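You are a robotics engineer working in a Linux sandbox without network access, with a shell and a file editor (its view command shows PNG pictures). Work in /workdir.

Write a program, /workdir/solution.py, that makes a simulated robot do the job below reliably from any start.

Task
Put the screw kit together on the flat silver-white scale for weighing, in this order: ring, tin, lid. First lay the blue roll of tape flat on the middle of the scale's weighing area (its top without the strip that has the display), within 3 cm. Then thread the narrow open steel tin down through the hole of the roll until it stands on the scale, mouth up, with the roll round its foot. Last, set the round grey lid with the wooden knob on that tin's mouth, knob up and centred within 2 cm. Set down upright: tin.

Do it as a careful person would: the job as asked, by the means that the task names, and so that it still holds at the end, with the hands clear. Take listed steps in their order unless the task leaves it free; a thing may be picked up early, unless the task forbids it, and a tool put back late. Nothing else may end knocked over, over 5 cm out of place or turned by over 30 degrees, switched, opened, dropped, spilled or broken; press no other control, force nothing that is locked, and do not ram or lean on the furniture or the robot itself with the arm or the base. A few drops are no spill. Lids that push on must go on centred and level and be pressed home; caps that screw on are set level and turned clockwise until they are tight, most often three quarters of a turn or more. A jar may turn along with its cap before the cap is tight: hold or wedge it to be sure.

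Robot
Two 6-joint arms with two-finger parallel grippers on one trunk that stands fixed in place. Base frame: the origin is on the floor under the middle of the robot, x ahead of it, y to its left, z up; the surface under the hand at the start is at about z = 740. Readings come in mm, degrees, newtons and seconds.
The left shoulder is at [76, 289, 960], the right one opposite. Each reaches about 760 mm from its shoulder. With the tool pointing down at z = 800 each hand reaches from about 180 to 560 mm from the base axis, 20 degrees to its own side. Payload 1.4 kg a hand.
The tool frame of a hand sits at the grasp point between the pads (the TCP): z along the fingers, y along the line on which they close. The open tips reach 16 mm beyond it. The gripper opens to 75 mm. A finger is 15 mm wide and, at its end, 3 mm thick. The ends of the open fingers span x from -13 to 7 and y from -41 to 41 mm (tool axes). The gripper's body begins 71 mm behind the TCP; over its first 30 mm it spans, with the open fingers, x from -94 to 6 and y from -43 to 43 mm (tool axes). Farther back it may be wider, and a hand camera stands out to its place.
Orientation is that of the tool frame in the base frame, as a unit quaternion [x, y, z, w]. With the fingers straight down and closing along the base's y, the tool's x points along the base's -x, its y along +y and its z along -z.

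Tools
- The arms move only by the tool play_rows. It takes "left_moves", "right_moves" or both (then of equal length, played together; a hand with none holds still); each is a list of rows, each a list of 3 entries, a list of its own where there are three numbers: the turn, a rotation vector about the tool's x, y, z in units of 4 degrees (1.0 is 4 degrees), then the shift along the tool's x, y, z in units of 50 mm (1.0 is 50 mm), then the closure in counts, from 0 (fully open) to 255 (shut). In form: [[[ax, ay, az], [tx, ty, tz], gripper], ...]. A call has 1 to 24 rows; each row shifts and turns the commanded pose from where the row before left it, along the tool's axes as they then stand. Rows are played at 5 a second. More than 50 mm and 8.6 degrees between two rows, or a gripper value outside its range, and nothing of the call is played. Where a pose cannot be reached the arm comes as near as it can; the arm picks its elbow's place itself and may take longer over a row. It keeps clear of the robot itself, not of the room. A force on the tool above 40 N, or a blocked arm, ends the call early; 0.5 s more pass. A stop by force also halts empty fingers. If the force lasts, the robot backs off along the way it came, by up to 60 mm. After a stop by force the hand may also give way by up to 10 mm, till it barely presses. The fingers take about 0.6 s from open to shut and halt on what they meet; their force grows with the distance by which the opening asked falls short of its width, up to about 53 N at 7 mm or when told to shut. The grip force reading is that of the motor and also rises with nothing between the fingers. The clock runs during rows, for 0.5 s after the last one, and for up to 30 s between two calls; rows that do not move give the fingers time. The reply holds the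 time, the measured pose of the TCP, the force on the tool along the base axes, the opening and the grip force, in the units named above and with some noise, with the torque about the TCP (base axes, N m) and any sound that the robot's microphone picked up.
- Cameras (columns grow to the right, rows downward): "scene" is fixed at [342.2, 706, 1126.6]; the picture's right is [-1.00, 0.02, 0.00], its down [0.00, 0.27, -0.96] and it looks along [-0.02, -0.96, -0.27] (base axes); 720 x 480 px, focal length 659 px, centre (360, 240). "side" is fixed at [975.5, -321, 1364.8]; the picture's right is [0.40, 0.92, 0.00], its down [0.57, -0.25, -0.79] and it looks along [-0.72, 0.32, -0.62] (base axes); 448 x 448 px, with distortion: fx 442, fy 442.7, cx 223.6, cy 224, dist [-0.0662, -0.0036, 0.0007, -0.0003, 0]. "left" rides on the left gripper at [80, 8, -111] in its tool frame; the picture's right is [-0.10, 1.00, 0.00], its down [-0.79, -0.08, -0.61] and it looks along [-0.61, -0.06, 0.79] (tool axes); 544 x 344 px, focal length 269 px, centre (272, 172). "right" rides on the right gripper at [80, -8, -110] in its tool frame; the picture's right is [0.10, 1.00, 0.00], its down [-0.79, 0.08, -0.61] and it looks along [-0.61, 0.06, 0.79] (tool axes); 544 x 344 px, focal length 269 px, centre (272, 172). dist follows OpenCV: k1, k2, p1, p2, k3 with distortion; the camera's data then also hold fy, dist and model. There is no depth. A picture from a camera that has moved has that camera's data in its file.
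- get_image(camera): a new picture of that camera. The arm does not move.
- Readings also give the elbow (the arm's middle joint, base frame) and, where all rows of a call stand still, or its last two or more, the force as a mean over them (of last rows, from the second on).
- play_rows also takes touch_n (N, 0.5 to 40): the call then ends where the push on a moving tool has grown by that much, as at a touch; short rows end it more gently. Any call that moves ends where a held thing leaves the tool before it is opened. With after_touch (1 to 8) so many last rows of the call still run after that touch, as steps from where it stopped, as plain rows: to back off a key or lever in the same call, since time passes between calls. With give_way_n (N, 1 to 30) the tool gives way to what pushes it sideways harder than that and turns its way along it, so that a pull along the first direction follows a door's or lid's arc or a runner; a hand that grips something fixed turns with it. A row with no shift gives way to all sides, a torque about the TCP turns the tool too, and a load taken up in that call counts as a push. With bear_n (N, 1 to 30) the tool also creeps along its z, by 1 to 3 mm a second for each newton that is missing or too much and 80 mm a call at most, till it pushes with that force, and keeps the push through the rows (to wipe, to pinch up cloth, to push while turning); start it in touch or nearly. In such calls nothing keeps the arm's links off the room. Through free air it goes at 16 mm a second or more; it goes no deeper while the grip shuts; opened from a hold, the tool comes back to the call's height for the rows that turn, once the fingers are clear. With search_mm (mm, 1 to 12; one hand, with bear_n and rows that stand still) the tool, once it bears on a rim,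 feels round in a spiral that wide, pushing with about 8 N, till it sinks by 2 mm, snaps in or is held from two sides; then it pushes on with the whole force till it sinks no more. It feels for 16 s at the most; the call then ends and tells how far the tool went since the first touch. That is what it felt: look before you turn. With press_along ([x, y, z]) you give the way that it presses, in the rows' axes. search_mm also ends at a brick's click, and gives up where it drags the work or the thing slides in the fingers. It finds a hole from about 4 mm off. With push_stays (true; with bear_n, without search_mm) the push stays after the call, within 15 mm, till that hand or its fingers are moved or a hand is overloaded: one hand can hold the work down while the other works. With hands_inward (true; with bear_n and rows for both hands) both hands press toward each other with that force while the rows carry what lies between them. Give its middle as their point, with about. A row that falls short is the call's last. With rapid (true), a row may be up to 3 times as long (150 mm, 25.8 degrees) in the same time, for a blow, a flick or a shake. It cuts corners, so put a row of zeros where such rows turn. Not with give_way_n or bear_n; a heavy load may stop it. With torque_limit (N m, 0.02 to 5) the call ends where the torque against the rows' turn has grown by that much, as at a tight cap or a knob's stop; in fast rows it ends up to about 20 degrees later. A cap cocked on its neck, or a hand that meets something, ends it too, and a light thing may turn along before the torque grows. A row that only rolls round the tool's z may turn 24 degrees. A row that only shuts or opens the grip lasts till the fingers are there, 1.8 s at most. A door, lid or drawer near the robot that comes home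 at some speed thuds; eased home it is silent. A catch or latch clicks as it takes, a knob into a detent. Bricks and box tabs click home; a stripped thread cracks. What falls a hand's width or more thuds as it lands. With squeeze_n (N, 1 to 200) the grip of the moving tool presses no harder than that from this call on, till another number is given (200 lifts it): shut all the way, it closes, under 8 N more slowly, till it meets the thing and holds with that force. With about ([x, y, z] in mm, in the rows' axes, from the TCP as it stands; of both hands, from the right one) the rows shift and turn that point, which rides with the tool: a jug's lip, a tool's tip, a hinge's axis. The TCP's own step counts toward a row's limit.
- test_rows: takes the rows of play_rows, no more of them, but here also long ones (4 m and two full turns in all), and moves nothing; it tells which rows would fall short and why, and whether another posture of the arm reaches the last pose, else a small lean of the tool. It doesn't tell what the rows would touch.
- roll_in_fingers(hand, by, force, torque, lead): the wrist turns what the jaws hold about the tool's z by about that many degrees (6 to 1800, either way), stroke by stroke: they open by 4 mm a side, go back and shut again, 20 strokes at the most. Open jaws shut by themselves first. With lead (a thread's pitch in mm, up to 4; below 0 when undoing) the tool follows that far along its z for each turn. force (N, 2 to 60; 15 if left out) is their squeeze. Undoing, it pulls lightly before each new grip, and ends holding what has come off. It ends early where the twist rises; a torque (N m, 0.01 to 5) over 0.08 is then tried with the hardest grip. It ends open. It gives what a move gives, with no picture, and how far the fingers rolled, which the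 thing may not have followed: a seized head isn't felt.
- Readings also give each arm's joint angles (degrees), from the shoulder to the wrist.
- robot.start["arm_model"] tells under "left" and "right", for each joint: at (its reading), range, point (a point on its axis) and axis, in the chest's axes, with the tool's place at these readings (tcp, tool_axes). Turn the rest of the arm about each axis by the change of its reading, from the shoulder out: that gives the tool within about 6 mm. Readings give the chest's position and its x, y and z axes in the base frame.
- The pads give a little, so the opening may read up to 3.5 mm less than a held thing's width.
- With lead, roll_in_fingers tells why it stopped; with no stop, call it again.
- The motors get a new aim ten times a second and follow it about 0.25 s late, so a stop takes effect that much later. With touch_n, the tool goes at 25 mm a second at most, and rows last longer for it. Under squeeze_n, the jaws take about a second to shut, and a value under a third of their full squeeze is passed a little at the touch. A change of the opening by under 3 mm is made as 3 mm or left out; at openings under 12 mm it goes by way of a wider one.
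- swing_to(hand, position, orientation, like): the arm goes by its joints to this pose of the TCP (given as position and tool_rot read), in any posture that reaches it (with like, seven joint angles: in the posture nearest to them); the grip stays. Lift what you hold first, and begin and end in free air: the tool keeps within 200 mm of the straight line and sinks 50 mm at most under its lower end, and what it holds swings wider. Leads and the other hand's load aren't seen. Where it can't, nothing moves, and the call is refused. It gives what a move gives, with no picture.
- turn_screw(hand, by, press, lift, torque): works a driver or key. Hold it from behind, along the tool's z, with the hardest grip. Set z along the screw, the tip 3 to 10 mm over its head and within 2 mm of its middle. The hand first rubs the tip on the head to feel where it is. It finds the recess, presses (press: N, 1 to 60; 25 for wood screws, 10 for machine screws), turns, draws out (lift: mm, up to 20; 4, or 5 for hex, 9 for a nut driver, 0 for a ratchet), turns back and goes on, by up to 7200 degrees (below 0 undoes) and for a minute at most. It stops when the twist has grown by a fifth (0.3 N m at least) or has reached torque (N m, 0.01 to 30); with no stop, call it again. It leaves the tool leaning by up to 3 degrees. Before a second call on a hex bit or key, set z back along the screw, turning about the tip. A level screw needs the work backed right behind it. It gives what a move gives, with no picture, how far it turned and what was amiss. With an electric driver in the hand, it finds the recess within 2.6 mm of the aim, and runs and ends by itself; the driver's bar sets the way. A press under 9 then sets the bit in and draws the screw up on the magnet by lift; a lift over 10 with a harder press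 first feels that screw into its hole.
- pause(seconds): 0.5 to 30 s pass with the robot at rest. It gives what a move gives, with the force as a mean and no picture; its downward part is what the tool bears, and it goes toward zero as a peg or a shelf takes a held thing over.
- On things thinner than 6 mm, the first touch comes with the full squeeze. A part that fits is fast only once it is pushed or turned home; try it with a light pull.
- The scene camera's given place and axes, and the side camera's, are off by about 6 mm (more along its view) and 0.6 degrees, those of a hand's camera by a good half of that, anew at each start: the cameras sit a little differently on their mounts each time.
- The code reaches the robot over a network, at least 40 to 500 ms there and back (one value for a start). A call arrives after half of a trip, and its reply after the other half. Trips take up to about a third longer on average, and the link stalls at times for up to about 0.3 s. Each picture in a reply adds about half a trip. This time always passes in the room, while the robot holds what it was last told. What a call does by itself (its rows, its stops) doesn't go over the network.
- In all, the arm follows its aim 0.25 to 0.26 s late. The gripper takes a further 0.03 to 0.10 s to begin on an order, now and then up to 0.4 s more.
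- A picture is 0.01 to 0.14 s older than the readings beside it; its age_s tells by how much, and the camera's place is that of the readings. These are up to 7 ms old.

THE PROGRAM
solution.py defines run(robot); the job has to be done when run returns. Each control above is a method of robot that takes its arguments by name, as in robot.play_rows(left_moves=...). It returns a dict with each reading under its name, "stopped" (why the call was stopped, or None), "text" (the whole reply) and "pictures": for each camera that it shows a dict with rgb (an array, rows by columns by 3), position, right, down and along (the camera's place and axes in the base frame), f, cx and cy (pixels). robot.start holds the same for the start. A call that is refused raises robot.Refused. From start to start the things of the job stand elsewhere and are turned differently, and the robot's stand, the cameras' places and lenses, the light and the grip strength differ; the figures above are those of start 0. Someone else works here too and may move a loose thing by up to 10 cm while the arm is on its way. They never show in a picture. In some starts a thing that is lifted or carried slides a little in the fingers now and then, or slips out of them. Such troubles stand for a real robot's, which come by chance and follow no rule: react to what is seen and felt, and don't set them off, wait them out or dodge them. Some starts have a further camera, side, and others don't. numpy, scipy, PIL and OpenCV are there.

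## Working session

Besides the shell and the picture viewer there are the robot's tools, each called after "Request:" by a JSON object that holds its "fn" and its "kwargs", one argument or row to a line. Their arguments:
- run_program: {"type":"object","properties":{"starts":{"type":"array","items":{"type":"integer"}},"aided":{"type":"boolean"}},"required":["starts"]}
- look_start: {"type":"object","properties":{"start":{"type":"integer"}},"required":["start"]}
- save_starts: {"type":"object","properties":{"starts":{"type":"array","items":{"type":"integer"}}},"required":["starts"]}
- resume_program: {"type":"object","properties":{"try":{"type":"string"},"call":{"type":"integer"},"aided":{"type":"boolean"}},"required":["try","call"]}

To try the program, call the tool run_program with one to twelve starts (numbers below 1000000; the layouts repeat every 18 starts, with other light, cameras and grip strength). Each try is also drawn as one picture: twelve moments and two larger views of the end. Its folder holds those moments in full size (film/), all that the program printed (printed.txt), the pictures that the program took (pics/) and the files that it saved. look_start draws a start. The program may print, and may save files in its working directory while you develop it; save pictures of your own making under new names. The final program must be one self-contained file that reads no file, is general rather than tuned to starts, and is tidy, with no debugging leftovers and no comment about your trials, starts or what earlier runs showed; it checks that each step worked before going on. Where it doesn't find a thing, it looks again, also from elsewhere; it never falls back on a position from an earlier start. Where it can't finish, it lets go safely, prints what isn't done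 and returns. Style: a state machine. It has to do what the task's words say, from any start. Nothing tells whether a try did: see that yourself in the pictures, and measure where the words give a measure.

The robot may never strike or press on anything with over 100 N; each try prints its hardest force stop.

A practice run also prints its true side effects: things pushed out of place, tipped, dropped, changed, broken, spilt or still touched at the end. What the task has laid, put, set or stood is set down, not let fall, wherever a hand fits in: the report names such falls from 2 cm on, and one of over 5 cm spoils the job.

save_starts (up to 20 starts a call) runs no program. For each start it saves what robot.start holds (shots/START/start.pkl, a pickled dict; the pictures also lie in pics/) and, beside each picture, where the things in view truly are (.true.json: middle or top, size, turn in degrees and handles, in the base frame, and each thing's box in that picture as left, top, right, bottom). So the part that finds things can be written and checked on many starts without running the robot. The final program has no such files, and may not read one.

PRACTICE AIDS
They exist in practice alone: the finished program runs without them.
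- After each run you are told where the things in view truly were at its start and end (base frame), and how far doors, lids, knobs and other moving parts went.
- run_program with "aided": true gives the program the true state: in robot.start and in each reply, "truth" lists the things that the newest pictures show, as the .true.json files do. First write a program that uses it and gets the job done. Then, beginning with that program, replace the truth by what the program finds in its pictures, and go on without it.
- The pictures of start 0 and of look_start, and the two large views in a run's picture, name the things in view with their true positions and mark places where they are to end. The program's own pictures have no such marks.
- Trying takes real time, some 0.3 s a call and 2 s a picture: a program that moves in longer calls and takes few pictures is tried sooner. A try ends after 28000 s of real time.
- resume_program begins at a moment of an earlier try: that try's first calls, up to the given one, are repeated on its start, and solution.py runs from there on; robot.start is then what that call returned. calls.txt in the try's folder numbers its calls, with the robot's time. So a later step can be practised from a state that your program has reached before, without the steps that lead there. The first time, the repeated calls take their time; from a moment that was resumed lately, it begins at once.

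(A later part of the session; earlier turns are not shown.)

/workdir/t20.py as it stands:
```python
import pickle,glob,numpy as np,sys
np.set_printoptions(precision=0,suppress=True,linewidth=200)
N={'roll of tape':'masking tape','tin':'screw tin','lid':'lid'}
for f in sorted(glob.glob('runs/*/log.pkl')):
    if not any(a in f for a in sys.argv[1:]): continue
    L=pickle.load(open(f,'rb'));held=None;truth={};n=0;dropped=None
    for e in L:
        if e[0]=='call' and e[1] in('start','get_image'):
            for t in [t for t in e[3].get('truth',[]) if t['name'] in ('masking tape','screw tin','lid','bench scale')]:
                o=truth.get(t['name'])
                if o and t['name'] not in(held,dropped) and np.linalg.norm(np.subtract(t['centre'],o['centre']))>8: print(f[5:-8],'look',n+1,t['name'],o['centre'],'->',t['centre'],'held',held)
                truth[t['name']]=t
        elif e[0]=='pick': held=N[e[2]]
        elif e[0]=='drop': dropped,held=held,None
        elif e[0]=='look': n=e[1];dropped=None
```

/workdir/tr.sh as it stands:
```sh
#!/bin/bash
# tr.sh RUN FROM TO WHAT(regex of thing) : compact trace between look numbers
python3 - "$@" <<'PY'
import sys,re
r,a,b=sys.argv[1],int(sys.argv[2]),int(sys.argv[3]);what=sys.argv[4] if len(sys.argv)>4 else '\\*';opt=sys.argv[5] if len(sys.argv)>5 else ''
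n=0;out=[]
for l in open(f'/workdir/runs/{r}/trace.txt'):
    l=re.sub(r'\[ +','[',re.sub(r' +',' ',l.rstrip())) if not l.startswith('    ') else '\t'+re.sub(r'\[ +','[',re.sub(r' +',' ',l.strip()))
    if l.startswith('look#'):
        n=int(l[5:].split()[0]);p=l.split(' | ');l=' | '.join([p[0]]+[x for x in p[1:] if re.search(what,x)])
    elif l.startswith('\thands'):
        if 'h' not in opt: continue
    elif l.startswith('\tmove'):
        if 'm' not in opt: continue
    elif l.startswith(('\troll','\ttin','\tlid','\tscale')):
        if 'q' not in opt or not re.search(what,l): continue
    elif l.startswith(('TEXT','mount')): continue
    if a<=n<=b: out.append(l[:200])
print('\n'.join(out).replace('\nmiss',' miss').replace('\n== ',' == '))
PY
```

Request:
{"fn": "run_program", "kwargs": {
  "starts": [18,19,22,23,25,29,30,31,32,33,34,35],
  "aided": true
}}

```text
start 18: the program ran to its end; ended at 202 s after 151 calls; force stops 0; side effects: none; picture: runs/008_start18/film.png
truly, at the start (base frame, mm): masking tape middle [308.0, -64.0, 752.0], turned -75.0 degrees; bench scale pan top [598.0, -30.0, 758.0], turned -90.0 degrees; screw tin middle [343.0, 77.0, 785.0], turned 77.0 degrees; lid middle [330.0, -200.0, 762.0], turned -90.0 degrees; bench scale tare button middle [494.0, -85.0, 759.0], slid to -0.0 (shut 0.0, open 2.0); bench scale middle [580.0, -30.0, 749.0], turned -90.0 degrees; short beech rail middle [668.0, 189.0, 749.0], turned -2.0 degrees; short beech rail middle [659.0, 271.0, 749.0], turned 0.0 degrees
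truly, at the end (base frame, mm): masking tape middle [600.0, -32.0, 770.0], turned -96.0 degrees; bench scale pan top [598.0, -30.0, 758.0], turned -90.0 degrees; screw tin middle [601.0, -33.0, 803.0], turned 50.0 degrees; lid middle [600.0, -32.0, 855.0], turned -59.0 degrees; short beech rail middle [659.0, 271.0, 749.0], turned 0.0 degrees; bench scale tare button middle [494.0, -85.0, 759.0], slid to -0.0 (shut 0.0, open 2.0); short beech rail middle [670.0, 353.0, 749.0], turned -1.0 degrees; blue crate middle [715.0, -410.0, 825.0], turned 0.0 degrees; short beech rail middle [668.0, 189.0, 749.0], turned -2.0 degrees; short beech rail middle [677.0, 435.0, 749.0], turned 1.0 degrees; bench scale middle [580.0, -30.0, 749.0], turned -90.0 degrees
truly, parts that move: bench scale tare button slides from 0 (shut) to 2 (open) mm: -0 at the start, -0 to -0 on the way, -0 at the end
Done: roll, tin and lid are on the scale.

start 19: the program ran to its end; ended at 144 s after 158 calls; force stops 0; side effects: none; picture: runs/008_start19/film.png
truly, at the start (base frame, mm): masking tape middle [366.0, 121.0, 752.0], turned -179.0 degrees; bench scale pan top [598.0, 70.0, 758.0], turned -90.0 degrees; screw tin middle [439.0, 315.0, 785.0], turned -136.0 degrees; lid middle [330.0, -100.0, 762.0], turned -90.0 degrees; bench scale tare button middle [494.0, 15.0, 759.0], slid to -0.0 (shut 0.0, open 2.0); bench scale middle [580.0, 70.0, 749.0], turned -90.0 degrees; short beech rail middle [668.0, 289.0, 749.0], turned -2.0 degrees; short beech rail middle [659.0, 371.0, 749.0], turned 0.0 degrees
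truly, at the end (base frame, mm): masking tape middle [599.0, 69.0, 770.0], turned -163.0 degrees; bench scale pan top [598.0, 70.0, 758.0], turned -90.0 degrees; screw tin middle [602.0, 68.0, 803.0], turned -162.0 degrees; lid middle [604.0, 69.0, 855.0], turned -57.0 degrees; short beech rail middle [659.0, 371.0, 749.0], turned 0.0 degrees; short beech rail middle [670.0, 453.0, 749.0], turned -1.0 degrees; bench scale tare button middle [494.0, 15.0, 759.0], slid to -0.0 (shut 0.0, open 2.0); blue crate middle [715.0, -310.0, 825.0], turned 0.0 degrees; short beech rail middle [668.0, 289.0, 749.0], turned -2.0 degrees; short beech rail middle [677.0, 535.0, 749.0], turned 1.0 degrees; bench scale middle [580.0, 70.0, 749.0], turned -90.0 degrees
truly, parts that move: bench scale tare button slides from 0 (shut) to 2 (open) mm: -0 at the start, -0 to -0 on the way, -0 at the end
Done: roll, tin and lid are on the scale.

start 22: the program ran to its end; ended at 177 s after 149 calls; force stops 0; side effects: none; picture: runs/008_start22/film.png
truly, at the start (base frame, mm): masking tape middle [379.0, 6.0, 752.0], turned 110.0 degrees; bench scale pan top [648.0, 20.0, 758.0], turned -90.0 degrees; screw tin middle [325.0, 136.0, 785.0], turned -15.0 degrees; lid middle [380.0, -150.0, 762.0], turned -90.0 degrees; bench scale tare button middle [544.0, -35.0, 759.0], slid to -0.0 (shut 0.0, open 2.0); bench scale middle [630.0, 20.0, 749.0], turned -90.0 degrees
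truly, at the end (base frame, mm): masking tape middle [649.0, 19.0, 770.0], turned 116.0 degrees; bench scale pan top [648.0, 20.0, 758.0], turned -90.0 degrees; screw tin middle [651.0, 18.0, 803.0], turned -47.0 degrees; lid middle [650.0, 16.0, 855.0], turned -61.0 degrees; short beech rail middle [709.0, 321.0, 749.0], turned 0.0 degrees; bench scale tare button middle [544.0, -35.0, 759.0], slid to -0.0 (shut 0.0, open 2.0); short beech rail middle [720.0, 403.0, 749.0], turned -1.0 degrees; short beech rail middle [718.0, 239.0, 749.0], turned -2.0 degrees; blue crate middle [765.0, -360.0, 825.0], turned 0.0 degrees; short beech rail middle [727.0, 485.0, 749.0], turned 1.0 degrees; bench scale middle [630.0, 20.0, 749.0], turned -90.0 degrees
truly, parts that move: bench scale tare button slides from 0 (shut) to 2 (open) mm: -0 at the start, -0 to -0 on the way, -0 at the end
Done: roll, tin and lid are on the scale.

start 23: the program ran to its end; ended at 188 s after 165 calls; force stops 0; side effects: none; picture: runs/008_start23/film.png
truly, at the start (base frame, mm): masking tape middle [368.0, -7.0, 752.0], turned -161.0 degrees; bench scale pan top [598.0, 20.0, 758.0], turned -90.0 degrees; screw tin middle [307.0, 203.0, 785.0], turned -107.0 degrees; lid middle [330.0, -150.0, 762.0], turned -90.0 degrees; bench scale tare button middle [494.0, -35.0, 759.0], slid to -0.0 (shut 0.0, open 2.0); bench scale middle [580.0, 20.0, 749.0], turned -90.0 degrees; short beech rail middle [668.0, 239.0, 749.0], turned -2.0 degrees; short beech rail middle [659.0, 321.0, 749.0], turned 0.0 degrees; short beech rail middle [670.0, 403.0, 749.0], turned -1.0 degrees
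truly, at the end (base frame, mm): masking tape middle [599.0, 21.0, 770.0], turned -146.0 degrees; bench scale pan top [598.0, 20.0, 758.0], turned -90.0 degrees; screw tin middle [602.0, 22.0, 803.0], turned -140.0 degrees; lid middle [601.0, 24.0, 855.0], turned -58.0 degrees; short beech rail middle [659.0, 321.0, 749.0], turned 0.0 degrees; bench scale tare button middle [494.0, -35.0, 759.0], slid to -0.0 (shut 0.0, open 2.0); short beech rail middle [670.0, 403.0, 749.0], turned -1.0 degrees; blue crate middle [715.0, -360.0, 825.0], turned 0.0 degrees; short beech rail middle [668.0, 239.0, 749.0], turned -2.0 degrees; short beech rail middle [677.0, 485.0, 749.0], turned 1.0 degrees; bench scale middle [580.0, 20.0, 749.0], turned -90.0 degrees
truly, parts that move: bench scale tare button slides from 0 (shut) to 2 (open) mm: -0 at the start, -0 to -0 on the way, -0 at the end; lane A step key slides from 0 (shut) to 5 (open) mm: -0 at the start, -0 to -0 on the way, -0 at the end
Done: roll, tin and lid are on the scale.

start 25: the program ran to its end; ended at 265 s after 162 calls; force stops 0; side effects: none; picture: runs/008_start25/film.png
truly, at the start (base frame, mm): masking tape middle [341.0, 3.0, 752.0], turned 17.0 degrees; bench scale pan top [648.0, -30.0, 758.0], turned -90.0 degrees; screw tin middle [520.0, 159.0, 785.0], turned -2.0 degrees; lid middle [380.0, -200.0, 762.0], turned -90.0 degrees; bench scale tare button middle [544.0, -85.0, 759.0], slid to -0.0 (shut 0.0, open 2.0); bench scale middle [630.0, -30.0, 749.0], turned -90.0 degrees; short beech rail middle [718.0, 189.0, 749.0], turned -2.0 degrees; short beech rail middle [709.0, 271.0, 749.0], turned 0.0 degrees
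truly, at the end (base frame, mm): masking tape middle [649.0, -31.0, 770.0], turned -18.0 degrees; bench scale pan top [648.0, -30.0, 758.0], turned -90.0 degrees; screw tin middle [651.0, -32.0, 803.0], turned -22.0 degrees; lid middle [654.0, -31.0, 855.0], turned -61.0 degrees; short beech rail middle [709.0, 271.0, 749.0], turned 0.0 degrees; bench scale tare button middle [544.0, -85.0, 759.0], slid to -0.0 (shut 0.0, open 2.0); short beech rail middle [720.0, 353.0, 749.0], turned -1.0 degrees; blue crate middle [765.0, -410.0, 825.0], turned 0.0 degrees; short beech rail middle [718.0, 189.0, 749.0], turned -2.0 degrees; short beech rail middle [727.0, 435.0, 749.0], turned 1.0 degrees; bench scale middle [630.0, -30.0, 749.0], turned -90.0 degrees
truly, parts that move: bench scale tare button slides from 0 (shut) to 2 (open) mm: -0 at the start, -0 to -0 on the way, -0 at the end
Done: roll, tin and lid are on the scale.

start 29: the program ran to its end; ended at 263 s after 274 calls; force stops 0; side effects: none; picture: runs/008_start29/film.png
truly, at the start (base frame, mm): masking tape middle [398.0, 0.0, 752.0], turned -36.0 degrees; bench scale pan top [648.0, 20.0, 758.0], turned -90.0 degrees; screw tin middle [398.0, 304.0, 785.0], turned -110.0 degrees; lid middle [380.0, -150.0, 762.0], turned -90.0 degrees; bench scale tare button middle [544.0, -35.0, 759.0], slid to -0.0 (shut 0.0, open 2.0); bench scale middle [630.0, 20.0, 749.0], turned -90.0 degrees; short beech rail middle [718.0, 239.0, 749.0], turned -2.0 degrees; short beech rail middle [709.0, 321.0, 749.0], turned 0.0 degrees
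truly, at the end (base frame, mm): masking tape middle [652.0, 18.0, 770.0], turned -36.0 degrees; bench scale pan top [648.0, 20.0, 758.0], turned -90.0 degrees; screw tin middle [655.0, 16.0, 803.0], turned -104.0 degrees; lid middle [657.0, 16.0, 855.0], turned -60.0 degrees; short beech rail middle [709.0, 321.0, 749.0], turned 0.0 degrees; short beech rail middle [720.0, 403.0, 749.0], turned -1.0 degrees; bench scale tare button middle [544.0, -35.0, 759.0], slid to -0.0 (shut 0.0, open 2.0); short beech rail middle [718.0, 239.0, 749.0], turned -2.0 degrees; blue crate middle [765.0, -360.0, 825.0], turned 0.0 degrees; short beech rail middle [727.0, 485.0, 749.0], turned 1.0 degrees; bench scale middle [630.0, 20.0, 749.0], turned -90.0 degrees
truly, parts that move: bench scale tare button slides from 0 (shut) to 2 (open) mm: -0 at the start, -0 to -0 on the way, -0 at the end; lane A step key slides from 0 (shut) to 5 (open) mm: -0 at the start, -0 to -0 on the way, -0 at the end
While in 'carry', the left arm stopped in row 14 (left hand): the held thing left the tool; the commanded pose is now the measured one.
Done: roll, tin and lid are on the scale.

start 30: the program ran to its end; ended at 185 s after 160 calls; force stops 0; side effects: none; picture: runs/008_start30/film.png
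truly, at the start (base frame, mm): masking tape middle [330.0, -38.0, 752.0], turned -5.0 degrees; bench scale pan top [598.0, -30.0, 758.0], turned -90.0 degrees; screw tin middle [280.0, 186.0, 785.0], turned 38.0 degrees; lid middle [330.0, -200.0, 762.0], turned -90.0 degrees; bench scale tare button middle [494.0, -85.0, 759.0], slid to -0.0 (shut 0.0, open 2.0); bench scale middle [580.0, -30.0, 749.0], turned -90.0 degrees; short beech rail middle [668.0, 189.0, 749.0], turned -2.0 degrees; short beech rail middle [659.0, 271.0, 749.0], turned 0.0 degrees
truly, at the end (base frame, mm): masking tape middle [599.0, -30.0, 770.0], turned -22.0 degrees; bench scale pan top [598.0, -30.0, 758.0], turned -90.0 degrees; screw tin middle [601.0, -29.0, 803.0], turned -1.0 degrees; lid middle [603.0, -30.0, 855.0], turned -53.0 degrees; short beech rail middle [659.0, 271.0, 749.0], turned 0.0 degrees; short beech rail middle [670.0, 353.0, 749.0], turned -1.0 degrees; bench scale tare button middle [494.0, -85.0, 759.0], slid to -0.0 (shut 0.0, open 2.0); blue crate middle [715.0, -410.0, 825.0], turned 0.0 degrees; short beech rail middle [668.0, 189.0, 749.0], turned -2.0 degrees; short beech rail middle [677.0, 435.0, 749.0], turned 1.0 degrees; lane A step key middle [690.0, -655.0, 835.0], slid to -0.0 (shut 0.0, open 5.0); bench scale middle [580.0, -30.0, 749.0], turned -90.0 degrees
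truly, parts that move: bench scale tare button slides from 0 (shut) to 2 (open) mm: -0 at the start, -0 to -0 on the way, -0 at the end; lane A step key slides from 0 (shut) to 5 (open) mm: -0 at the start, -0 to -0 on the way, -0 at the end
Done: roll, tin and lid are on the scale.

start 31: the program ran to its end; ended at 180 s after 169 calls; force stops 0; side effects: none; picture: runs/008_start31/film.png
truly, at the start (base frame, mm): masking tape middle [340.0, 61.0, 752.0], turned 35.0 degrees; bench scale pan top [648.0, 70.0, 758.0], turned -90.0 degrees; screw tin middle [420.0, 345.0, 785.0], turned -97.0 degrees; lid middle [380.0, -100.0, 762.0], turned -90.0 degrees; bench scale tare button middle [544.0, 15.0, 759.0], slid to -0.0 (shut 0.0, open 2.0); bench scale middle [630.0, 70.0, 749.0], turned -90.0 degrees; short beech rail middle [718.0, 289.0, 749.0], turned -2.0 degrees; short beech rail middle [709.0, 371.0, 749.0], turned 0.0 degrees
truly, at the end (base frame, mm): masking tape middle [649.0, 69.0, 770.0], turned 61.0 degrees; bench scale pan top [648.0, 70.0, 758.0], turned -90.0 degrees; screw tin middle [650.0, 68.0, 803.0], turned -104.0 degrees; lid middle [650.0, 70.0, 855.0], turned -60.0 degrees; short beech rail middle [709.0, 371.0, 749.0], turned 0.0 degrees; short beech rail middle [720.0, 453.0, 749.0], turned -1.0 degrees; bench scale tare button middle [544.0, 15.0, 759.0], slid to -0.0 (shut 0.0, open 2.0); short beech rail middle [718.0, 289.0, 749.0], turned -2.0 degrees; blue crate middle [765.0, -310.0, 825.0], turned 0.0 degrees; short beech rail middle [727.0, 535.0, 749.0], turned 1.0 degrees; bench scale middle [630.0, 70.0, 749.0], turned -90.0 degrees
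truly, parts that move: bench scale tare button slides from 0 (shut) to 2 (open) mm: -0 at the start, -0 to -0 on the way, -0 at the end
Done: roll, tin and lid are on the scale.

start 32: the program ran to its end; ended at 168 s after 158 calls; force stops 0; side effects: none; picture: runs/008_start32/film.png
truly, at the start (base frame, mm): masking tape middle [397.0, -20.0, 752.0], turned 130.0 degrees; bench scale pan top [648.0, -30.0, 758.0], turned -90.0 degrees; screw tin middle [431.0, 120.0, 785.0], turned -97.0 degrees; lid middle [380.0, -200.0, 762.0], turned -90.0 degrees; bench scale tare button middle [544.0, -85.0, 759.0], slid to -0.0 (shut 0.0, open 2.0); bench scale middle [630.0, -30.0, 749.0], turned -90.0 degrees; short beech rail middle [718.0, 189.0, 749.0], turned -2.0 degrees; short beech rail middle [709.0, 271.0, 749.0], turned 0.0 degrees
truly, at the end (base frame, mm): masking tape middle [652.0, -29.0, 770.0], turned 101.0 degrees; bench scale pan top [648.0, -30.0, 758.0], turned -90.0 degrees; screw tin middle [653.0, -29.0, 803.0], turned -120.0 degrees; lid middle [656.0, -31.0, 855.0], turned -113.0 degrees; short beech rail middle [709.0, 271.0, 749.0], turned 0.0 degrees; short beech rail middle [720.0, 353.0, 749.0], turned -1.0 degrees; bench scale tare button middle [544.0, -85.0, 759.0], slid to -0.0 (shut 0.0, open 2.0); short beech rail middle [718.0, 189.0, 749.0], turned -2.0 degrees; blue crate middle [765.0, -410.0, 825.0], turned 0.0 degrees; short beech rail middle [727.0, 435.0, 749.0], turned 1.0 degrees; bench scale middle [630.0, -30.0, 749.0], turned -90.0 degrees
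truly, parts that move: bench scale tare button slides from 0 (shut) to 2 (open) mm: -0 at the start, -0 to -0 on the way, -0 at the end
Done: roll, tin and lid are on the scale.

start 33: the program ran to its end; ended at 190 s after 161 calls; force stops 0; side effects: none; picture: runs/008_start33/film.png
truly, at the start (base frame, mm): masking tape middle [342.0, 107.0, 752.0], turned 177.0 degrees; bench scale pan top [598.0, 20.0, 758.0], turned -90.0 degrees; screw tin middle [475.0, 180.0, 785.0], turned 8.0 degrees; lid middle [330.0, -150.0, 762.0], turned -90.0 degrees; bench scale tare button middle [494.0, -35.0, 759.0], slid to -0.0 (shut 0.0, open 2.0); bench scale middle [580.0, 20.0, 749.0], turned -90.0 degrees; short beech rail middle [668.0, 239.0, 749.0], turned -2.0 degrees; short beech rail middle [659.0, 321.0, 749.0], turned 0.0 degrees; short beech rail middle [670.0, 403.0, 749.0], turned -1.0 degrees
truly, at the end (base frame, mm): masking tape middle [601.0, 21.0, 770.0], turned 143.0 degrees; bench scale pan top [598.0, 20.0, 758.0], turned -90.0 degrees; screw tin middle [602.0, 22.0, 803.0], turned -4.0 degrees; lid middle [599.0, 24.0, 855.0], turned -57.0 degrees; short beech rail middle [659.0, 321.0, 749.0], turned 0.0 degrees; short beech rail middle [670.0, 403.0, 749.0], turned -1.0 degrees; bench scale tare button middle [494.0, -35.0, 759.0], slid to -0.0 (shut 0.0, open 2.0); short beech rail middle [668.0, 239.0, 749.0], turned -2.0 degrees; blue crate middle [715.0, -360.0, 825.0], turned 0.0 degrees; short beech rail middle [677.0, 485.0, 749.0], turned 1.0 degrees; bench scale middle [580.0, 20.0, 749.0], turned -90.0 degrees
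truly, parts that move: bench scale tare button slides from 0 (shut) to 2 (open) mm: -0 at the start, -0 to -0 on the way, -0 at the end; lane A step key slides from 0 (shut) to 5 (open) mm: -0 at the start, -0 to -0 on the way, -0 at the end
Done: roll, tin and lid are on the scale.

start 34: the program ran to its end; ended at 257 s after 204 calls; force stops 0; side effects: none; picture: runs/008_start34/film.png
truly, at the start (base frame, mm): masking tape middle [432.0, 31.0, 752.0], turned 117.0 degrees; bench scale pan top [698.0, 20.0, 758.0], turned -90.0 degrees; screw tin middle [451.0, 212.0, 785.0], turned -51.0 degrees; lid middle [430.0, -150.0, 762.0], turned -90.0 degrees; bench scale tare button middle [594.0, -35.0, 759.0], slid to -0.0 (shut 0.0, open 2.0); bench scale middle [680.0, 20.0, 749.0], turned -90.0 degrees
truly, at the end (base frame, mm): masking tape middle [688.0, 23.0, 770.0], turned 155.0 degrees; bench scale pan top [698.0, 20.0, 758.0], turned -90.0 degrees; screw tin middle [689.0, 23.0, 803.0], turned -81.0 degrees; lid middle [688.0, 24.0, 855.0], turned -73.0 degrees; short beech rail middle [759.0, 321.0, 749.0], turned 0.0 degrees; bench scale tare button middle [594.0, -35.0, 759.0], slid to -0.0 (shut 0.0, open 2.0); short beech rail middle [770.0, 403.0, 749.0], turned -1.0 degrees; blue crate middle [815.0, -360.0, 825.0], turned 0.0 degrees; short beech rail middle [768.0, 239.0, 749.0], turned -2.0 degrees; short beech rail middle [777.0, 485.0, 749.0], turned 1.0 degrees
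truly, parts that move: bench scale tare button slides from 0 (shut) to 2 (open) mm: -0 at the start, -0 to -0 on the way, -0 at the end
While in 'take', the left arm stopped in row 4 (left hand): the held thing left the tool; the commanded pose is now the measured one.
While in 'carry', the left arm stopped in row 5 (left hand): the held thing left the tool; the commanded pose is now the measured one.
Done: roll, tin and lid are on the scale.

start 35: the program ran to its end; ended at 169 s after 158 calls; force stops 0; side effects: none; picture: runs/008_start35/film.png
truly, at the start (base frame, mm): masking tape middle [331.0, 0.0, 752.0], turned 124.0 degrees; bench scale pan top [598.0, -30.0, 758.0], turned -90.0 degrees; screw tin middle [407.0, 205.0, 785.0], turned 35.0 degrees; lid middle [330.0, -200.0, 762.0], turned -90.0 degrees; bench scale tare button middle [494.0, -85.0, 759.0], slid to -0.0 (shut 0.0, open 2.0); bench scale middle [580.0, -30.0, 749.0], turned -90.0 degrees
truly, at the end (base frame, mm): masking tape middle [599.0, -29.0, 770.0], turned 103.0 degrees; bench scale pan top [598.0, -30.0, 758.0], turned -90.0 degrees; screw tin middle [600.0, -28.0, 803.0], turned -3.0 degrees; lid middle [598.0, -26.0, 855.0], turned -59.0 degrees; short beech rail middle [659.0, 271.0, 749.0], turned 0.0 degrees; short beech rail middle [670.0, 353.0, 749.0], turned -1.0 degrees; bench scale tare button middle [494.0, -85.0, 759.0], slid to -0.0 (shut 0.0, open 2.0); short beech rail middle [668.0, 189.0, 749.0], turned -2.0 degrees; blue crate middle [715.0, -410.0, 825.0], turned 0.0 degrees; short beech rail middle [677.0, 435.0, 749.0], turned 1.0 degrees; bench scale middle [580.0, -30.0, 749.0], turned -90.0 degrees
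truly, parts that move: bench scale tare button slides from 0 (shut) to 2 (open) mm: -0 at the start, -0 to -0 on the way, -0 at the end
Done: roll, tin and lid are on the scale.
```

```bash
cd /workdir; python3 t18.py 008 | cut -c1-150 | grep -E 'STOP|T[0-9]|-[1-9][0-9]|runs' | tr '\n' ' ' | sed 's/runs/\nruns/g'; echo; python3 t20.py 008; ./tr.sh 007_start9 12 32 'roll|tin' | cut -c1-190
```

```text
runs/008_start18/log.pkl 
runs/008_start19/log.pkl 
runs/008_start22/log.pkl 
runs/008_start23/log.pkl 
runs/008_start25/log.pkl 
runs/008_start29/log.pkl   tin left: -1 STOP[in row 14 left] z=880 t=8 
runs/008_start30/log.pkl   roll right: -0 -2(T6) -0 0   lid left: -1 -4(T10) 1 0 -1 1 0 
runs/008_start31/log.pkl 
runs/008_start32/log.pkl 
runs/008_start33/log.pkl 
runs/008_start34/log.pkl   lid left: STOP[in row 4  left] z=815 t=2   lid left: -2 STOP[in row 5  left] z=841 t=5 
runs/008_start35/log.pkl 
008_start33 look 4 masking tape [342.0, 107.0, 752.0] -> [297.0, 136.0, 752.0] held None
look#12 t=98 | roll [693 24 770] 0 sdlr d[7 -1 0] T0 | tin [425 208 785] 0 sdlr d[6 -1 0] T0
look#13 t=103 | roll [693 24 770] 0 sdlr d[7 -1 0] T0 | tin [425 208 785] 0 sdlr d[6 -1 0] T0 == reach
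look#14 t=109 | roll [693 25 770] 0 sdlr d[7 0 0] T0 | tin [425 208 785] 0 sdlr d[6 -1 0] T0 miss [-0.3 -0.7 0.6]
look#15 t=115 | roll [693 25 770] 0 sdrl d[7 0 0] T0 | tin [425 208 785] 0 sdlr d[6 -1 0] T0 miss [1.1 0.1 1.1] == take
width 68.9
look#16 t=122 | roll [693 25 770] 0 sdr d[7 0 0] T0 | tin* [419 209 818] 1 sdlr d[6 -1 0] T2 miss [275. -184. -15.3] 1.4 == carry
STOPPED stopped in row 14 (left hand): the held thing left the tool; the commanded pose is now the measured one == recover == decide
	searched tin
	askew tin scene:0.30 side:0.39 left:0.32 right:0.32
look#17 t=138 | roll [693 25 770] 0 sdrl d[7 0 0] T0 | tin [598 131 795] 27 sdlr d[7 0 0] T27
plan tin [693.1 24.7 758. ] ('left', 61, 0, 1, np.float64(0.21)) == approach
look#18 t=152 | roll [693 25 770] 0 sdlr d[7 0 0] T0 | tin [598 131 795] 27 sdlr d[7 0 0] T27
look#19 t=158 | roll [693 25 770] 0 sdr d[7 0 0] T0 | tin [598 131 795] 27 sdlr d[7 0 0] T27 == reach
look#20 t=164 | roll [693 25 770] 0 sdlr d[7 0 0] T0 | tin [598 131 795] 27 sdlr d[7 0 0] T27 miss [-1.7 0.8 0.7]
look#21 t=170 | roll [693 25 770] 0 sdlr d[7 0 0] T0 | tin [598 131 795] 26 sdlr d[7 0 0] T26 miss [0. 0.8 -1.8] == take
width 68.9
look#22 t=177 | roll [693 25 770] 0 sdr d[7 0 0] T0 | tin* [589 133 822] 25 sdlr d[7 0 0] T25 miss [105.6 -89.1 -23. ] 25.3 == carry
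look#23 t=183 | roll [693 25 770] 0 sdr d[7 0 0] T0 | tin* [692 25 871] 1 sdlr d[6 0 0] T1 miss [1.6 -0.5 -68.1] 0.8 == align
look#24 t=189 | roll [693 25 770] 0 sdlr d[7 0 0] T0 | tin* [692 26 834] 1 sdlr d[7 1 0] T1 miss [1.4 -1.3 -30.7] 0.7
look#25 t=194 | roll [693 25 770] 0 sdlr d[7 0 0] T0 | tin* [693 22 840] 1 sdlr d[7 0 0] T0 miss [-0.3 2.5 -37.2] 0.6
look#26 t=199 | roll [693 25 770] 0 sdlr d[7 0 0] T0 | tin* [692 22 840] 0 sdlr d[6 1 0] T0 miss [0.5 3. -37. ] 0.3
look#27 t=203 | roll [693 25 770] 0 sdlr d[7 0 0] T0 | tin* [693 25 837] 0 sdlr d[6 1 0] T0 miss [-0.3 -0.1 -34.1] 0.0 == lower
look#28 t=208 | roll [693 25 770] 0 sdlr d[7 0 0] T0 | tin* [692 27 816] 1 dlrs d[7 1 0] T1 miss [1.7 -1.9 -12.5] 0.5
look#29 t=213 | roll [693 25 770] 0 sdlr d[7 0 0] T0 | tin* [694 25 803] 0 dlrs d[6 0 0] T0 miss [-1.7 -0.4 0.1] 0.3 == release == withdraw == decide
look#30 t=224 | roll [693 25 770] 0 sdlr d[7 0 0] T0 | tin [694 25 803] 0 sdlr d[6 0 0] T0
plan lid [694.4 25.3 833.5] ('left', 58, 0, -50, np.float64(0.37)) == approach
look#31 t=236 | roll [693 25 770] 0 sdr d[7 0 0] T0 | tin [694 25 803] 0 sdr d[6 0 0] T0
look#32 t=242 | roll [693 25 770] 0 sdr d[7 0 0] T0 | tin [694 25 803] 0 sdr d[6 0 0] T0 == reach
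```

```bash
cd /workdir && ./tr.sh 008_start34 18 50 'lid' | cut -c1-170; echo =====;  ./tr.sh 008_start29 1 60 '\*' | cut -c1-150 | grep -E 'plan|STOP|==|searched|askew'
```

```text
look#18 t=102 | lid [423 -146 762] 0 sr d[-7 4 0] T0 miss [242.5 -190.3 -12.2] 2.1 == carry
look#19 t=108 | lid [423 -146 762] 0 sr d[-7 4 0] T0 miss [2.6 -2.4 -65. ] 0.2 == align
look#20 t=112 | lid [423 -146 762] 0 sr d[-7 4 0] T0 miss [0.6 0.6 -33.3] 0.2 == lower
look#21 t=115 | lid [423 -146 762] 0 sr d[-7 4 0] T0 miss [-0.3 0.8 -17.3] 1.1
look#22 t=118 | lid [423 -146 762] 0 sr d[-7 4 0] T0 miss [-2.4 1.5 -1.3] 1.0 == release == withdraw == decide
look#23 t=128 | lid [423 -146 762] 0 slr d[-7 4 0] T0
plan lid [681.9 22.5 833.5] ('left', 58, 0, -51, np.float64(0.28)) == approach
look#24 t=139 | lid [423 -147 762] 0 sr d[-7 3 0] T0
look#25 t=143 | lid [423 -147 762] 0 slr d[-7 3 0] T0 == reach
look#26 t=148 | lid [423 -147 762] 0 slr d[-7 3 0] T0 miss [-1.2 1.6 0.9]
look#27 t=151 | lid [424 -147 762] 0 slr d[-6 3 0] T0 miss [0. 1.1 -0.2] == take
width 19.7
STOPPED stopped in row 4 (left hand): the held thing left the tool; the commanded pose is now the measured one == recover == decide
	searched lid scene:0.31 left:0.21 right:0.19
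look#28 t=167 | lid [427 -144 762] 0 slr d[-7 4 0] T0
plan lid [681.9 22.5 833.5] ('left', 58, 0, -50, np.float64(0.26)) == approach
look#29 t=177 | lid [427 -144 762] 0 sr d[-7 4 0] T0
look#30 t=180 | lid [427 -144 762] 0 slr d[-7 4 0] T0 == reach
look#31 t=184 | lid [427 -145 762] 0 slr d[-7 3 0] T0 miss [0.1 -0.4 -0. ]
look#32 t=187 | lid [427 -145 762] 0 slr d[-7 3 0] T0 miss [-0.5 0.2 -0.4] == take
width 19.7
look#33 t=192 | lid* [423 -140 772] 2 slr d[-6 3 1] T2 miss [259.9 162. 83.8] 2.0 == carry
STOPPED stopped in row 5 (left hand): the held thing left the tool; the commanded pose is now the measured one == recover == decide
	searched lid scene:0.32 left:0.24 right:0.24
look#34 t=205 | lid [413 -133 762] 0 slr d[-7 3 0] T0
plan lid [682. 22.5 833.5] ('left', 58, 0, -51, np.float64(0.26)) == approach
look#35 t=214 | lid [413 -133 762] 0 sr d[-7 3 0] T0
look#36 t=218 | lid [413 -133 762] 0 slr d[-7 3 0] T0 == reach
look#37 t=221 | lid [413 -133 762] 0 slr d[-7 3 0] T0 miss [-1.4 -0.8 0.3]
look#38 t=225 | lid [414 -133 762] 0 lr d[-6 3 0] T0 miss [0.4 0.1 0.5] == take
width 19.7
look#39 t=231 | lid* [412 -130 776] 1 lr d[-6 4 0] T1 miss [270.4 152.2 79.3] 1.2 == carry
look#40 t=238 | lid* [678 16 889] 4 slr d[-6 -1 0] T5 miss [2.4 5.2 -34. ] 4.4 == align
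look#41 t=242 | lid* [684 22 881] 1 sl d[-6 -2 1] T0 miss [-2.8 0.7 -25.3] 0.6 == lower
look#42 t=245 | lid* [680 22 858] 0 sl d[-6 -2 0] T0 miss [1.6 0.5 -3. ] 0.4
look#43 t=247 | lid* [682 21 855] 0 sl d[-6 -3 0] T0 miss [-0.3 1. 0. ] 0.1 == release == withdraw == decide
look#44 t=256 | lid [680 24 856] 0 slr d[-8 0 1] T0 == report
=====
look#1 t=0 == decide
plan roll of tape [646.8 18. 758. ] ('left', 46, -1, -42, np.float64(0.44)) == approach
look#4 t=28 == reach
look#6 t=35 miss [-1.7 0.7 -0.3] == take
look#7 t=40 | roll* [397 -4 766] 1 slr d[-2 -1 -1] T1 miss [249.7 21.8 4. ] 1.2 == carry
look#8 t=46 | roll* [643 9 794] 5 slr d[0 0 0] T4 miss [2.5 9.6 -24.1] 4.5 == align
look#9 t=49 | roll* [644 21 776] 1 slr d[-1 0 0] T1 miss [2.6 -2.9 -5.9] 1.1 == lower
look#11 t=54 | roll* [650 18 771] 1 slr d[-1 -1 0] T1 miss [-3. 0.5 -0.5] 0.8 == release == withdraw == decide
plan tin [650. 18.4 758. ] ('left', 49, 0, -29, np.float64(0.2)) == approach
look#14 t=74 == reach
look#19 t=91 miss [-0.3 0.5 1.5] == take
look#20 t=96 | tin* [389 302 818] 1 slr d[-2 0 0] T1 miss [262.6 -283.2 -15.5] 1.3 == carry
STOPPED stopped in row 14 (left hand): the held thing left the tool; the commanded pose is now the measured one == recover == decide
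	searched tin scene:0.39 left:0.26 right:0.21
plan tin [650.1 18.7 758. ] ('left', 49, 0, -18, np.float64(0.03)) == approach
look#23 t=120 == reach
look#25 t=128 miss [-1.7 1.1 -1.2] == take
look#26 t=132 | tin* [537 147 813] 2 slr d[-2 0 0] T2 miss [114.3 -128.3 -10.2] 1.8 == carry
look#27 t=137 | tin* [649 26 873] 2 sl d[2 5 3] T3 miss [0. -5.6 -70. ] 2.5 == align
look#31 t=150 | tin* [649 19 834] 0 sl d[-1 0 0] T0 miss [1.2 -0.6 -31.3] 0.3 == lower
look#33 t=155 | tin* [652 18 833] 0 sl d[0 0 0] T0 miss [-1.1 0.3 -30.5] 0.3 == carry
look#34 t=158 | tin* [653 20 875] 0 sl d[1 2 2] T1 miss [-2.4 -1. -71.8] 0.3 == align
look#35 t=163 | tin* [650 17 841] 1 sl d[0 0 0] T0 miss [1. 0.3 -38.2] 1.3 == lower
look#37 t=168 | tin* [653 15 835] 0 sl d[0 0 0] T1 miss [-1.8 3.9 -32.3] 0.4 == carry
look#38 t=170 | tin* [651 18 872] 1 sl d[0 2 2] T1 miss [-0.4 1.2 -68.6] 1.2 == align
look#44 t=189 | tin* [653 15 845] 1 sl d[-1 0 0] T1 miss [-3. 3.9 -42. ] 0.8 == carry
look#45 t=191 | tin* [652 20 876] 0 sl d[1 3 3] T1 miss [-1.6 -1.7 -72.5] 0.5 == align
look#47 t=199 | tin* [651 18 838] 0 sl d[0 0 0] T0 miss [0. 0.4 -34.8] 0.5 == lower
look#49 t=204 | tin* [655 16 802] 0 slr d[0 0 -1] T0 miss [-3.3 2.1 0.5] 0.2 == release == withdraw == decide
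plan lid [654.6 16.2 833.5] ('left', 52, 0, -55, np.float64(0.04)) == approach
look#52 t=224 == reach
look#54 t=231 miss [-2.2 -0.5 -1.1] == take
look#55 t=236 | lid* [377 -151 777] 1 slr d[0 -3 1] T1 miss [278.1 166.6 78.5] 0.7 == carry
look#56 t=243 | lid* [654 14 894] 1 slr d[0 1 1] T1 miss [1.3 3. -38.9] 0.8 == align
	searched tin left:0.00
	askew tin left:0.00
look#57 t=246 | lid* [655 17 879] 0 slr d[1 1 2] T0 miss [-0.1 -0.7 -23.9] 0.2 == lower
look#59 t=254 | lid* [657 17 857] 1 slr d[0 1 1] T0 miss [-0.6 4.5 -2. ] 0.7 == release == withdraw == decide
look#60 t=263 == report
```

```bash
cd /workdir && ./tr.sh 008_start29 27 49 'tin' mh | sed -E 's/hands left (\[[^]]*\]) b(\[[^]]*\]) (\[[^]]*\]) q(\[[^]]*\]).*right.*(miss.*|$)/\1 b\2 \3 \4 \5/' | cut -c1-170
```

```text
look#27 t=137 | tin* [649 26 873] 2 sl d[2 5 3] T3
	[653. 23.7 886.8] b[-1.3 -0.2 0.3 2.7 -0.3 0.4] [6.6 -2.9 -2.9] [26 58 50 20 91 0] miss [0. -5.6 -70. ] 2.5 == align
	move [2 -7 -35] err [-0. -0.8 -0.3] sag [-0.1 -0.8 -0.1 -0.8 -0.2 -0.1]
look#28 t=140 | tin* [649 15 835] 1 slr d[0 1 0] T1
	[654.9 12.4 848.4] b[-1.1 -0.1 0.6 2.6 -0.6 1. ] [7.6 -3.6 -3.2] [27 65 44 22 90 -1] miss [1.3 4.9 -32.2] 0.8
	move [2 4 2] err [-0.8 1.1 -1.7] sag [-0.1 -1.3 0.9 -1.2 0.1 -0. ]
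	move [1 -1 2] err [-0. 0. 0.8] sag [-0.1 -0.9 -0.3 -0.5 0.1 -0. ]
look#29 t=144 | tin* [650 16 838] 0 sl d[0 1 0] T0
	[655.5 13.5 851.3] b[-0.8 -0.1 0.6 2.6 -0.6 1. ] [7.6 -3.6 -3.2] [27 65 42 24 91 -1] miss [0.7 2.9 -35.1] 0.2
	move [1 3 0] err [-1.5 0.8 -2.2] sag [-0. -0.8 -0.3 -0.4 0. -0.1]
	move [2 -1 2] err [3.6 -1. 4.6] sag [-0.1 -0.8 -0.5 -0.6 -0.1 -0. ]
look#30 t=147 | tin* [654 17 843] 1 sl d[-1 1 1] T1
	[660.1 14.6 855.9] b[-0.7 -0.1 0.6 2.7 -0.4 1. ] [7.6 -3.6 -3.2] [26 66 39 25 90 -1] miss [-4.4 2.1 -39.7] 0.6
	move [-4 2 -5] err [-3.6 2.3 -4.4] sag [0. -1.7 1.7 -1.7 0.1 0. ]
	move [4 -2 4] err [-2.5 -0.5 -3.1] sag [0.1 -1.1 -0.2 -1.2 0.1 -0. ]
look#31 t=150 | tin* [649 19 834] 0 sl d[-1 0 0] T0
	[655.2 16.7 847.6] b[-0.8 -0. 0.6 2.6 -0.3 1.1] [7.5 -3.4 -3.2] [26 65 43 23 90 -1] miss [1.2 -0.6 -31.3] 0.3 == lower
	move [1 -1 -16] err [2.1 -1.3 7.9] sag [-0.1 -0.8 -1.3 -0.5 0.2 -0.2]
look#32 t=153 | tin* [653 18 828] 1 slr d[-1 1 1] T1
	[659.1 15.2 840.8] b[-0.9 -0.1 0.6 2.6 -0.3 1.3] [7.3 -3.3 -3.2] [26 66 43 21 90 -1] miss [-3.6 1.5 -24.6] 1.1
	move [0 0 12] err [-1.6 1.9 -4.8] sag [-0.1 -1. 0.7 -1.7 0.2 -0.1]
look#33 t=155 | tin* [652 18 833] 0 sl d[0 0 0] T0
	[657.6 15.8 846.9] b[-0.8 0. 0.7 2.5 -0.2 1.4] [7.3 -3.3 -3.2] [26 65 43 23 90 -2] miss [-1.1 0.3 -30.5] 0.3 == carry
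	move [-1 0 38] err [2.3 -0.9 2.8] sag [-0.1 -0.8 -0.5 -0.9 0.3 0.1]
look#34 t=158 | tin* [653 20 875] 0 sl d[1 2 2] T1
	[658.5 17. 888.2] b[-1. -0.1 0.4 2.9 -0.1 1.4] [7.1 -3.1 -3.1] [26 65 34 31 90 -2] miss [-2.4 -1. -71.8] 0.3 == align
	move [-2 -1 -37] err [-1.7 1.6 -7.3] sag [-0.2 -1.1 0. -0.7 0.1 0.2]
	move [2 -2 7] err [-1.3 1.3 5.8] sag [-0.1 -1.5 -0.5 -0.5 0.2 0.1]
look#35 t=163 | tin* [650 17 841] 1 sl d[0 0 0] T0
	[655.6 15.2 854.3] b[-0.9 0.2 0.3 2.7 -0.2 1.4] [7. -3.1 -3.7] [27 64 43 23 91 -1] miss [1. 0.3 -38.2] 1.3 == lower
	move [1 2 -22] err [4.1 -1.4 6.4] sag [-0.1 -0.5 -1.1 -0.6 -0.1 -0.2]
look#36 t=166 | tin* [655 15 828] 2 slr d[-1 1 1] T2
	[661.1 12.6 841. ] b[-0.8 0. 0.3 2.7 -0.4 1.4] [6.9 -3. -3.6] [26 66 45 19 89 -1] miss [-5.2 4.9 -25. ] 1.5
	move [0 0 12] err [-2.8 1.2 -2.5] sag [-0.2 -1.1 0.9 -1.1 -0.4 -0.2]
look#37 t=168 | tin* [653 15 835] 0 sl d[0 0 0] T1
	[658.5 13.2 848.4] b[-0.7 0.1 0.4 2.5 -0.4 1.4] [6.8 -3. -3.6] [26 65 43 22 89 -1] miss [-1.8 3.9 -32.3] 0.4 == carry
	move [-2 4 36] err [-0.5 -0.7 -1.3] sag [-0.1 -1.2 1. -1.7 -0.2 -0.2]
look#38 t=170 | tin* [651 18 872] 1 sl d[0 2 2] T1
	[656.7 16. 885.1] b[-0.7 0. 0.3 2.8 -0.3 1.3] [6.7 -3. -3.6] [26 64 37 29 89 -1] miss [-0.4 1.2 -68.6] 1.2 == align
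	move [0 0 -34] err [-2.1 1.2 -4.7] sag [-0.2 -1. 0.4 -1. -0.1 0.1]
	move [2 -1 5] err [-1.2 0.9 -2.4] sag [-0.1 -1. -0.3 -0.8 0.3 0. ]
look#39 t=174 | tin* [652 21 837] 0 slr d[0 1 0] T0
	[657.3 17.8 850.2] b[-0.9 0.1 0.2 2.7 -0.2 1.4] [6.7 -2.9 -3.8] [26 65 42 24 91 -1] miss [-0.9 -2.1 -33.9] 0.3
	move [-1 -2 1] err [0.8 1. 1.3] sag [-0.2 -1.1 -0.3 -1. -0.1 -0.1]
	move [-1 -1 -1] err [1.3 0.2 2.4] sag [-0.1 -0.5 -1.3 -0.1 -0.1 0. ]
look#40 t=177 | tin* [653 18 841] 0 slr d[0 0 1] T0
	[658.5 15.5 853.9] b[-0.9 0.1 0.2 2.8 -0. 1.4] [6.8 -3. -3.8] [26 66 40 25 90 -1] miss [-2.2 0.4 -37.6] 0.4
	move [-2 0 -3] err [-3.1 2. -4. ] sag [-0. -0.7 -0.6 -0.2 -0. -0.2]
	move [3 -2 4] err [-2.5 0. -2.9] sag [-0. 0.1 -1.7 0.6 0.1 0.1]
look#41 t=180 | tin* [649 18 836] 1 slr d[0 1 1] T1
	[654.9 15.1 848.8] b[-0.9 0. 0.2 2.8 -0.1 1.4] [6.8 -3. -3.8] [27 66 40 25 90 -1] miss [2.6 0.4 -32.7] 0.5
	move [2 1 2] err [-0.3 1.7 -1.5] sag [-0.1 -0.3 -1.1 -0.2 -0.1 -0.2]
	move [0 -2 1] err [0.3 -2.5 -0. ] sag [-0. -0.2 -1.7 0. -0.1 0. ]
look#42 t=182 | tin* [652 16 838] 0 slr d[0 1 0] T0
	[657.7 12.6 851. ] b[-0.9 0.1 0.2 2.8 -0. 1.4] [6.8 -3. -3.8] [27 67 39 25 90 -1] miss [-0.9 3.4 -34.9] 0.4
	move [-1 3 0] err [-0.5 2.6 -6.1] sag [-0.2 -1. -0.1 -0.6 -0. -0.1]
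	move [0 -3 6] err [0.8 -1.5 11.7] sag [-0. -1.3 -0.6 -0.4 0.1 0.2]
look#43 t=185 | tin* [652 16 848] 0 sl d[-1 1 0] T0
	[657.9 13.2 861.7] b[-0.9 0.1 0.2 2.9 -0.1 1.4] [6.7 -3. -3.9] [27 66 38 27 90 -1] miss [-1.4 2.8 -45.3] 0.1
	move [-1 3 -11] err [-2.9 3.2 -9.2] sag [-0.2 -1.1 1.4 -1.7 -0.1 -0.1]
	move [3 -3 9] err [1.4 -1.6 6.1] sag [-0. -1.2 0.1 -1.3 0.1 0.3]
look#44 t=189 | tin* [653 15 845] 1 sl d[-1 0 0] T1
	[658.6 12.5 858.5] b[-0.8 0.2 0.1 2.9 -0.1 1.3] [6.8 -3. -3.8] [26 65 41 24 90 -1] miss [-3. 3.9 -42. ] 0.8 == carry
	move [-2 3 27] err [0.5 2. 1.2] sag [-0.1 -1.1 1.1 -1.6 0. -0.1]
look#45 t=191 | tin* [652 20 876] 0 sl d[1 3 3] T1
	[657.3 17.6 888.9] b[-0.8 0. 0. 3.1 -0. 1.2] [6.8 -3. -3.8] [26 64 36 30 90 -2] miss [-1.6 -1.7 -72.5] 0.5 == align
	move [-1 -2 -38] err [-2.5 0.4 -5.2] sag [0. -0.3 -0.3 -0.5 0.1 0.4]
	move [2 0 5] err [-2. 0.7 -3.6] sag [-0. -0.8 -0. -1.2 0. -0.2]
look#46 t=195 | tin* [649 19 832] 0 sl d[-1 0 0] T0
	[654.9 16.3 845.1] b[-0.9 0.3 -0.1 2.9 -0. 1.5] [6.7 -3.1 -4.2] [26 65 43 23 90 -2] miss [2.1 -0.9 -28.7] 0.4
	move [2 -1 6] err [0.8 -1.2 7.5] sag [-0.1 -1.1 0.2 -1.7 0.2 0.1]
	move [-1 1 -7] err [0. 2.7 -2.1] sag [-0.2 -0.3 -0.3 -1.3 -0. -0. ]
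look#47 t=199 | tin* [651 18 838] 0 sl d[0 0 0] T0
	[656.8 15.4 851. ] b[-0.6 0.2 -0.2 3. -0. 1.5] [6.6 -3.1 -4.2] [26 65 42 24 90 -2] miss [0. 0.4 -34.8] 0.5 == lower
	move [0 1 -19] err [1. -1.3 0. ] sag [-0. -0.2 -0.8 -0.8 -0.1 0.2]
look#48 t=202 | tin* [653 17 819] 0 slr d[0 0 0] T0
	[658.6 14.6 832.3] b[-0.7 0.2 -0.1 2.9 0.1 1.5] [6.3 -3. -3.9] [26 67 43 21 90 -2] miss [-1.5 1.5 -15.8] 0.1
	move [-1 1 -17] err [3.4 -1.3 0.9] sag [-0.1 -0.8 0.3 -1. 0.1 0.1]
look#49 t=204 | tin* [655 16 802] 0 slr d[0 0 -1] T0
	[660.6 13.5 816. ] b[-0.7 0.2 0.2 2.3 -0.3 1.3] [5.9 -2.7 -3.5] [26 68 46 17 90 -2] miss [-3.3 2.1 0.5] 0.2 == release == withdraw
	move [-54 26 35] err [0.5 -0. 4.1] sag [0. -0.8 -0.2 0.5 0.1 0.2]
	move [-170 308 120] err [0.3 0.5 2.7] sag [0. -0.3 -0.3 0.4 0.1 0.2] == decide
```

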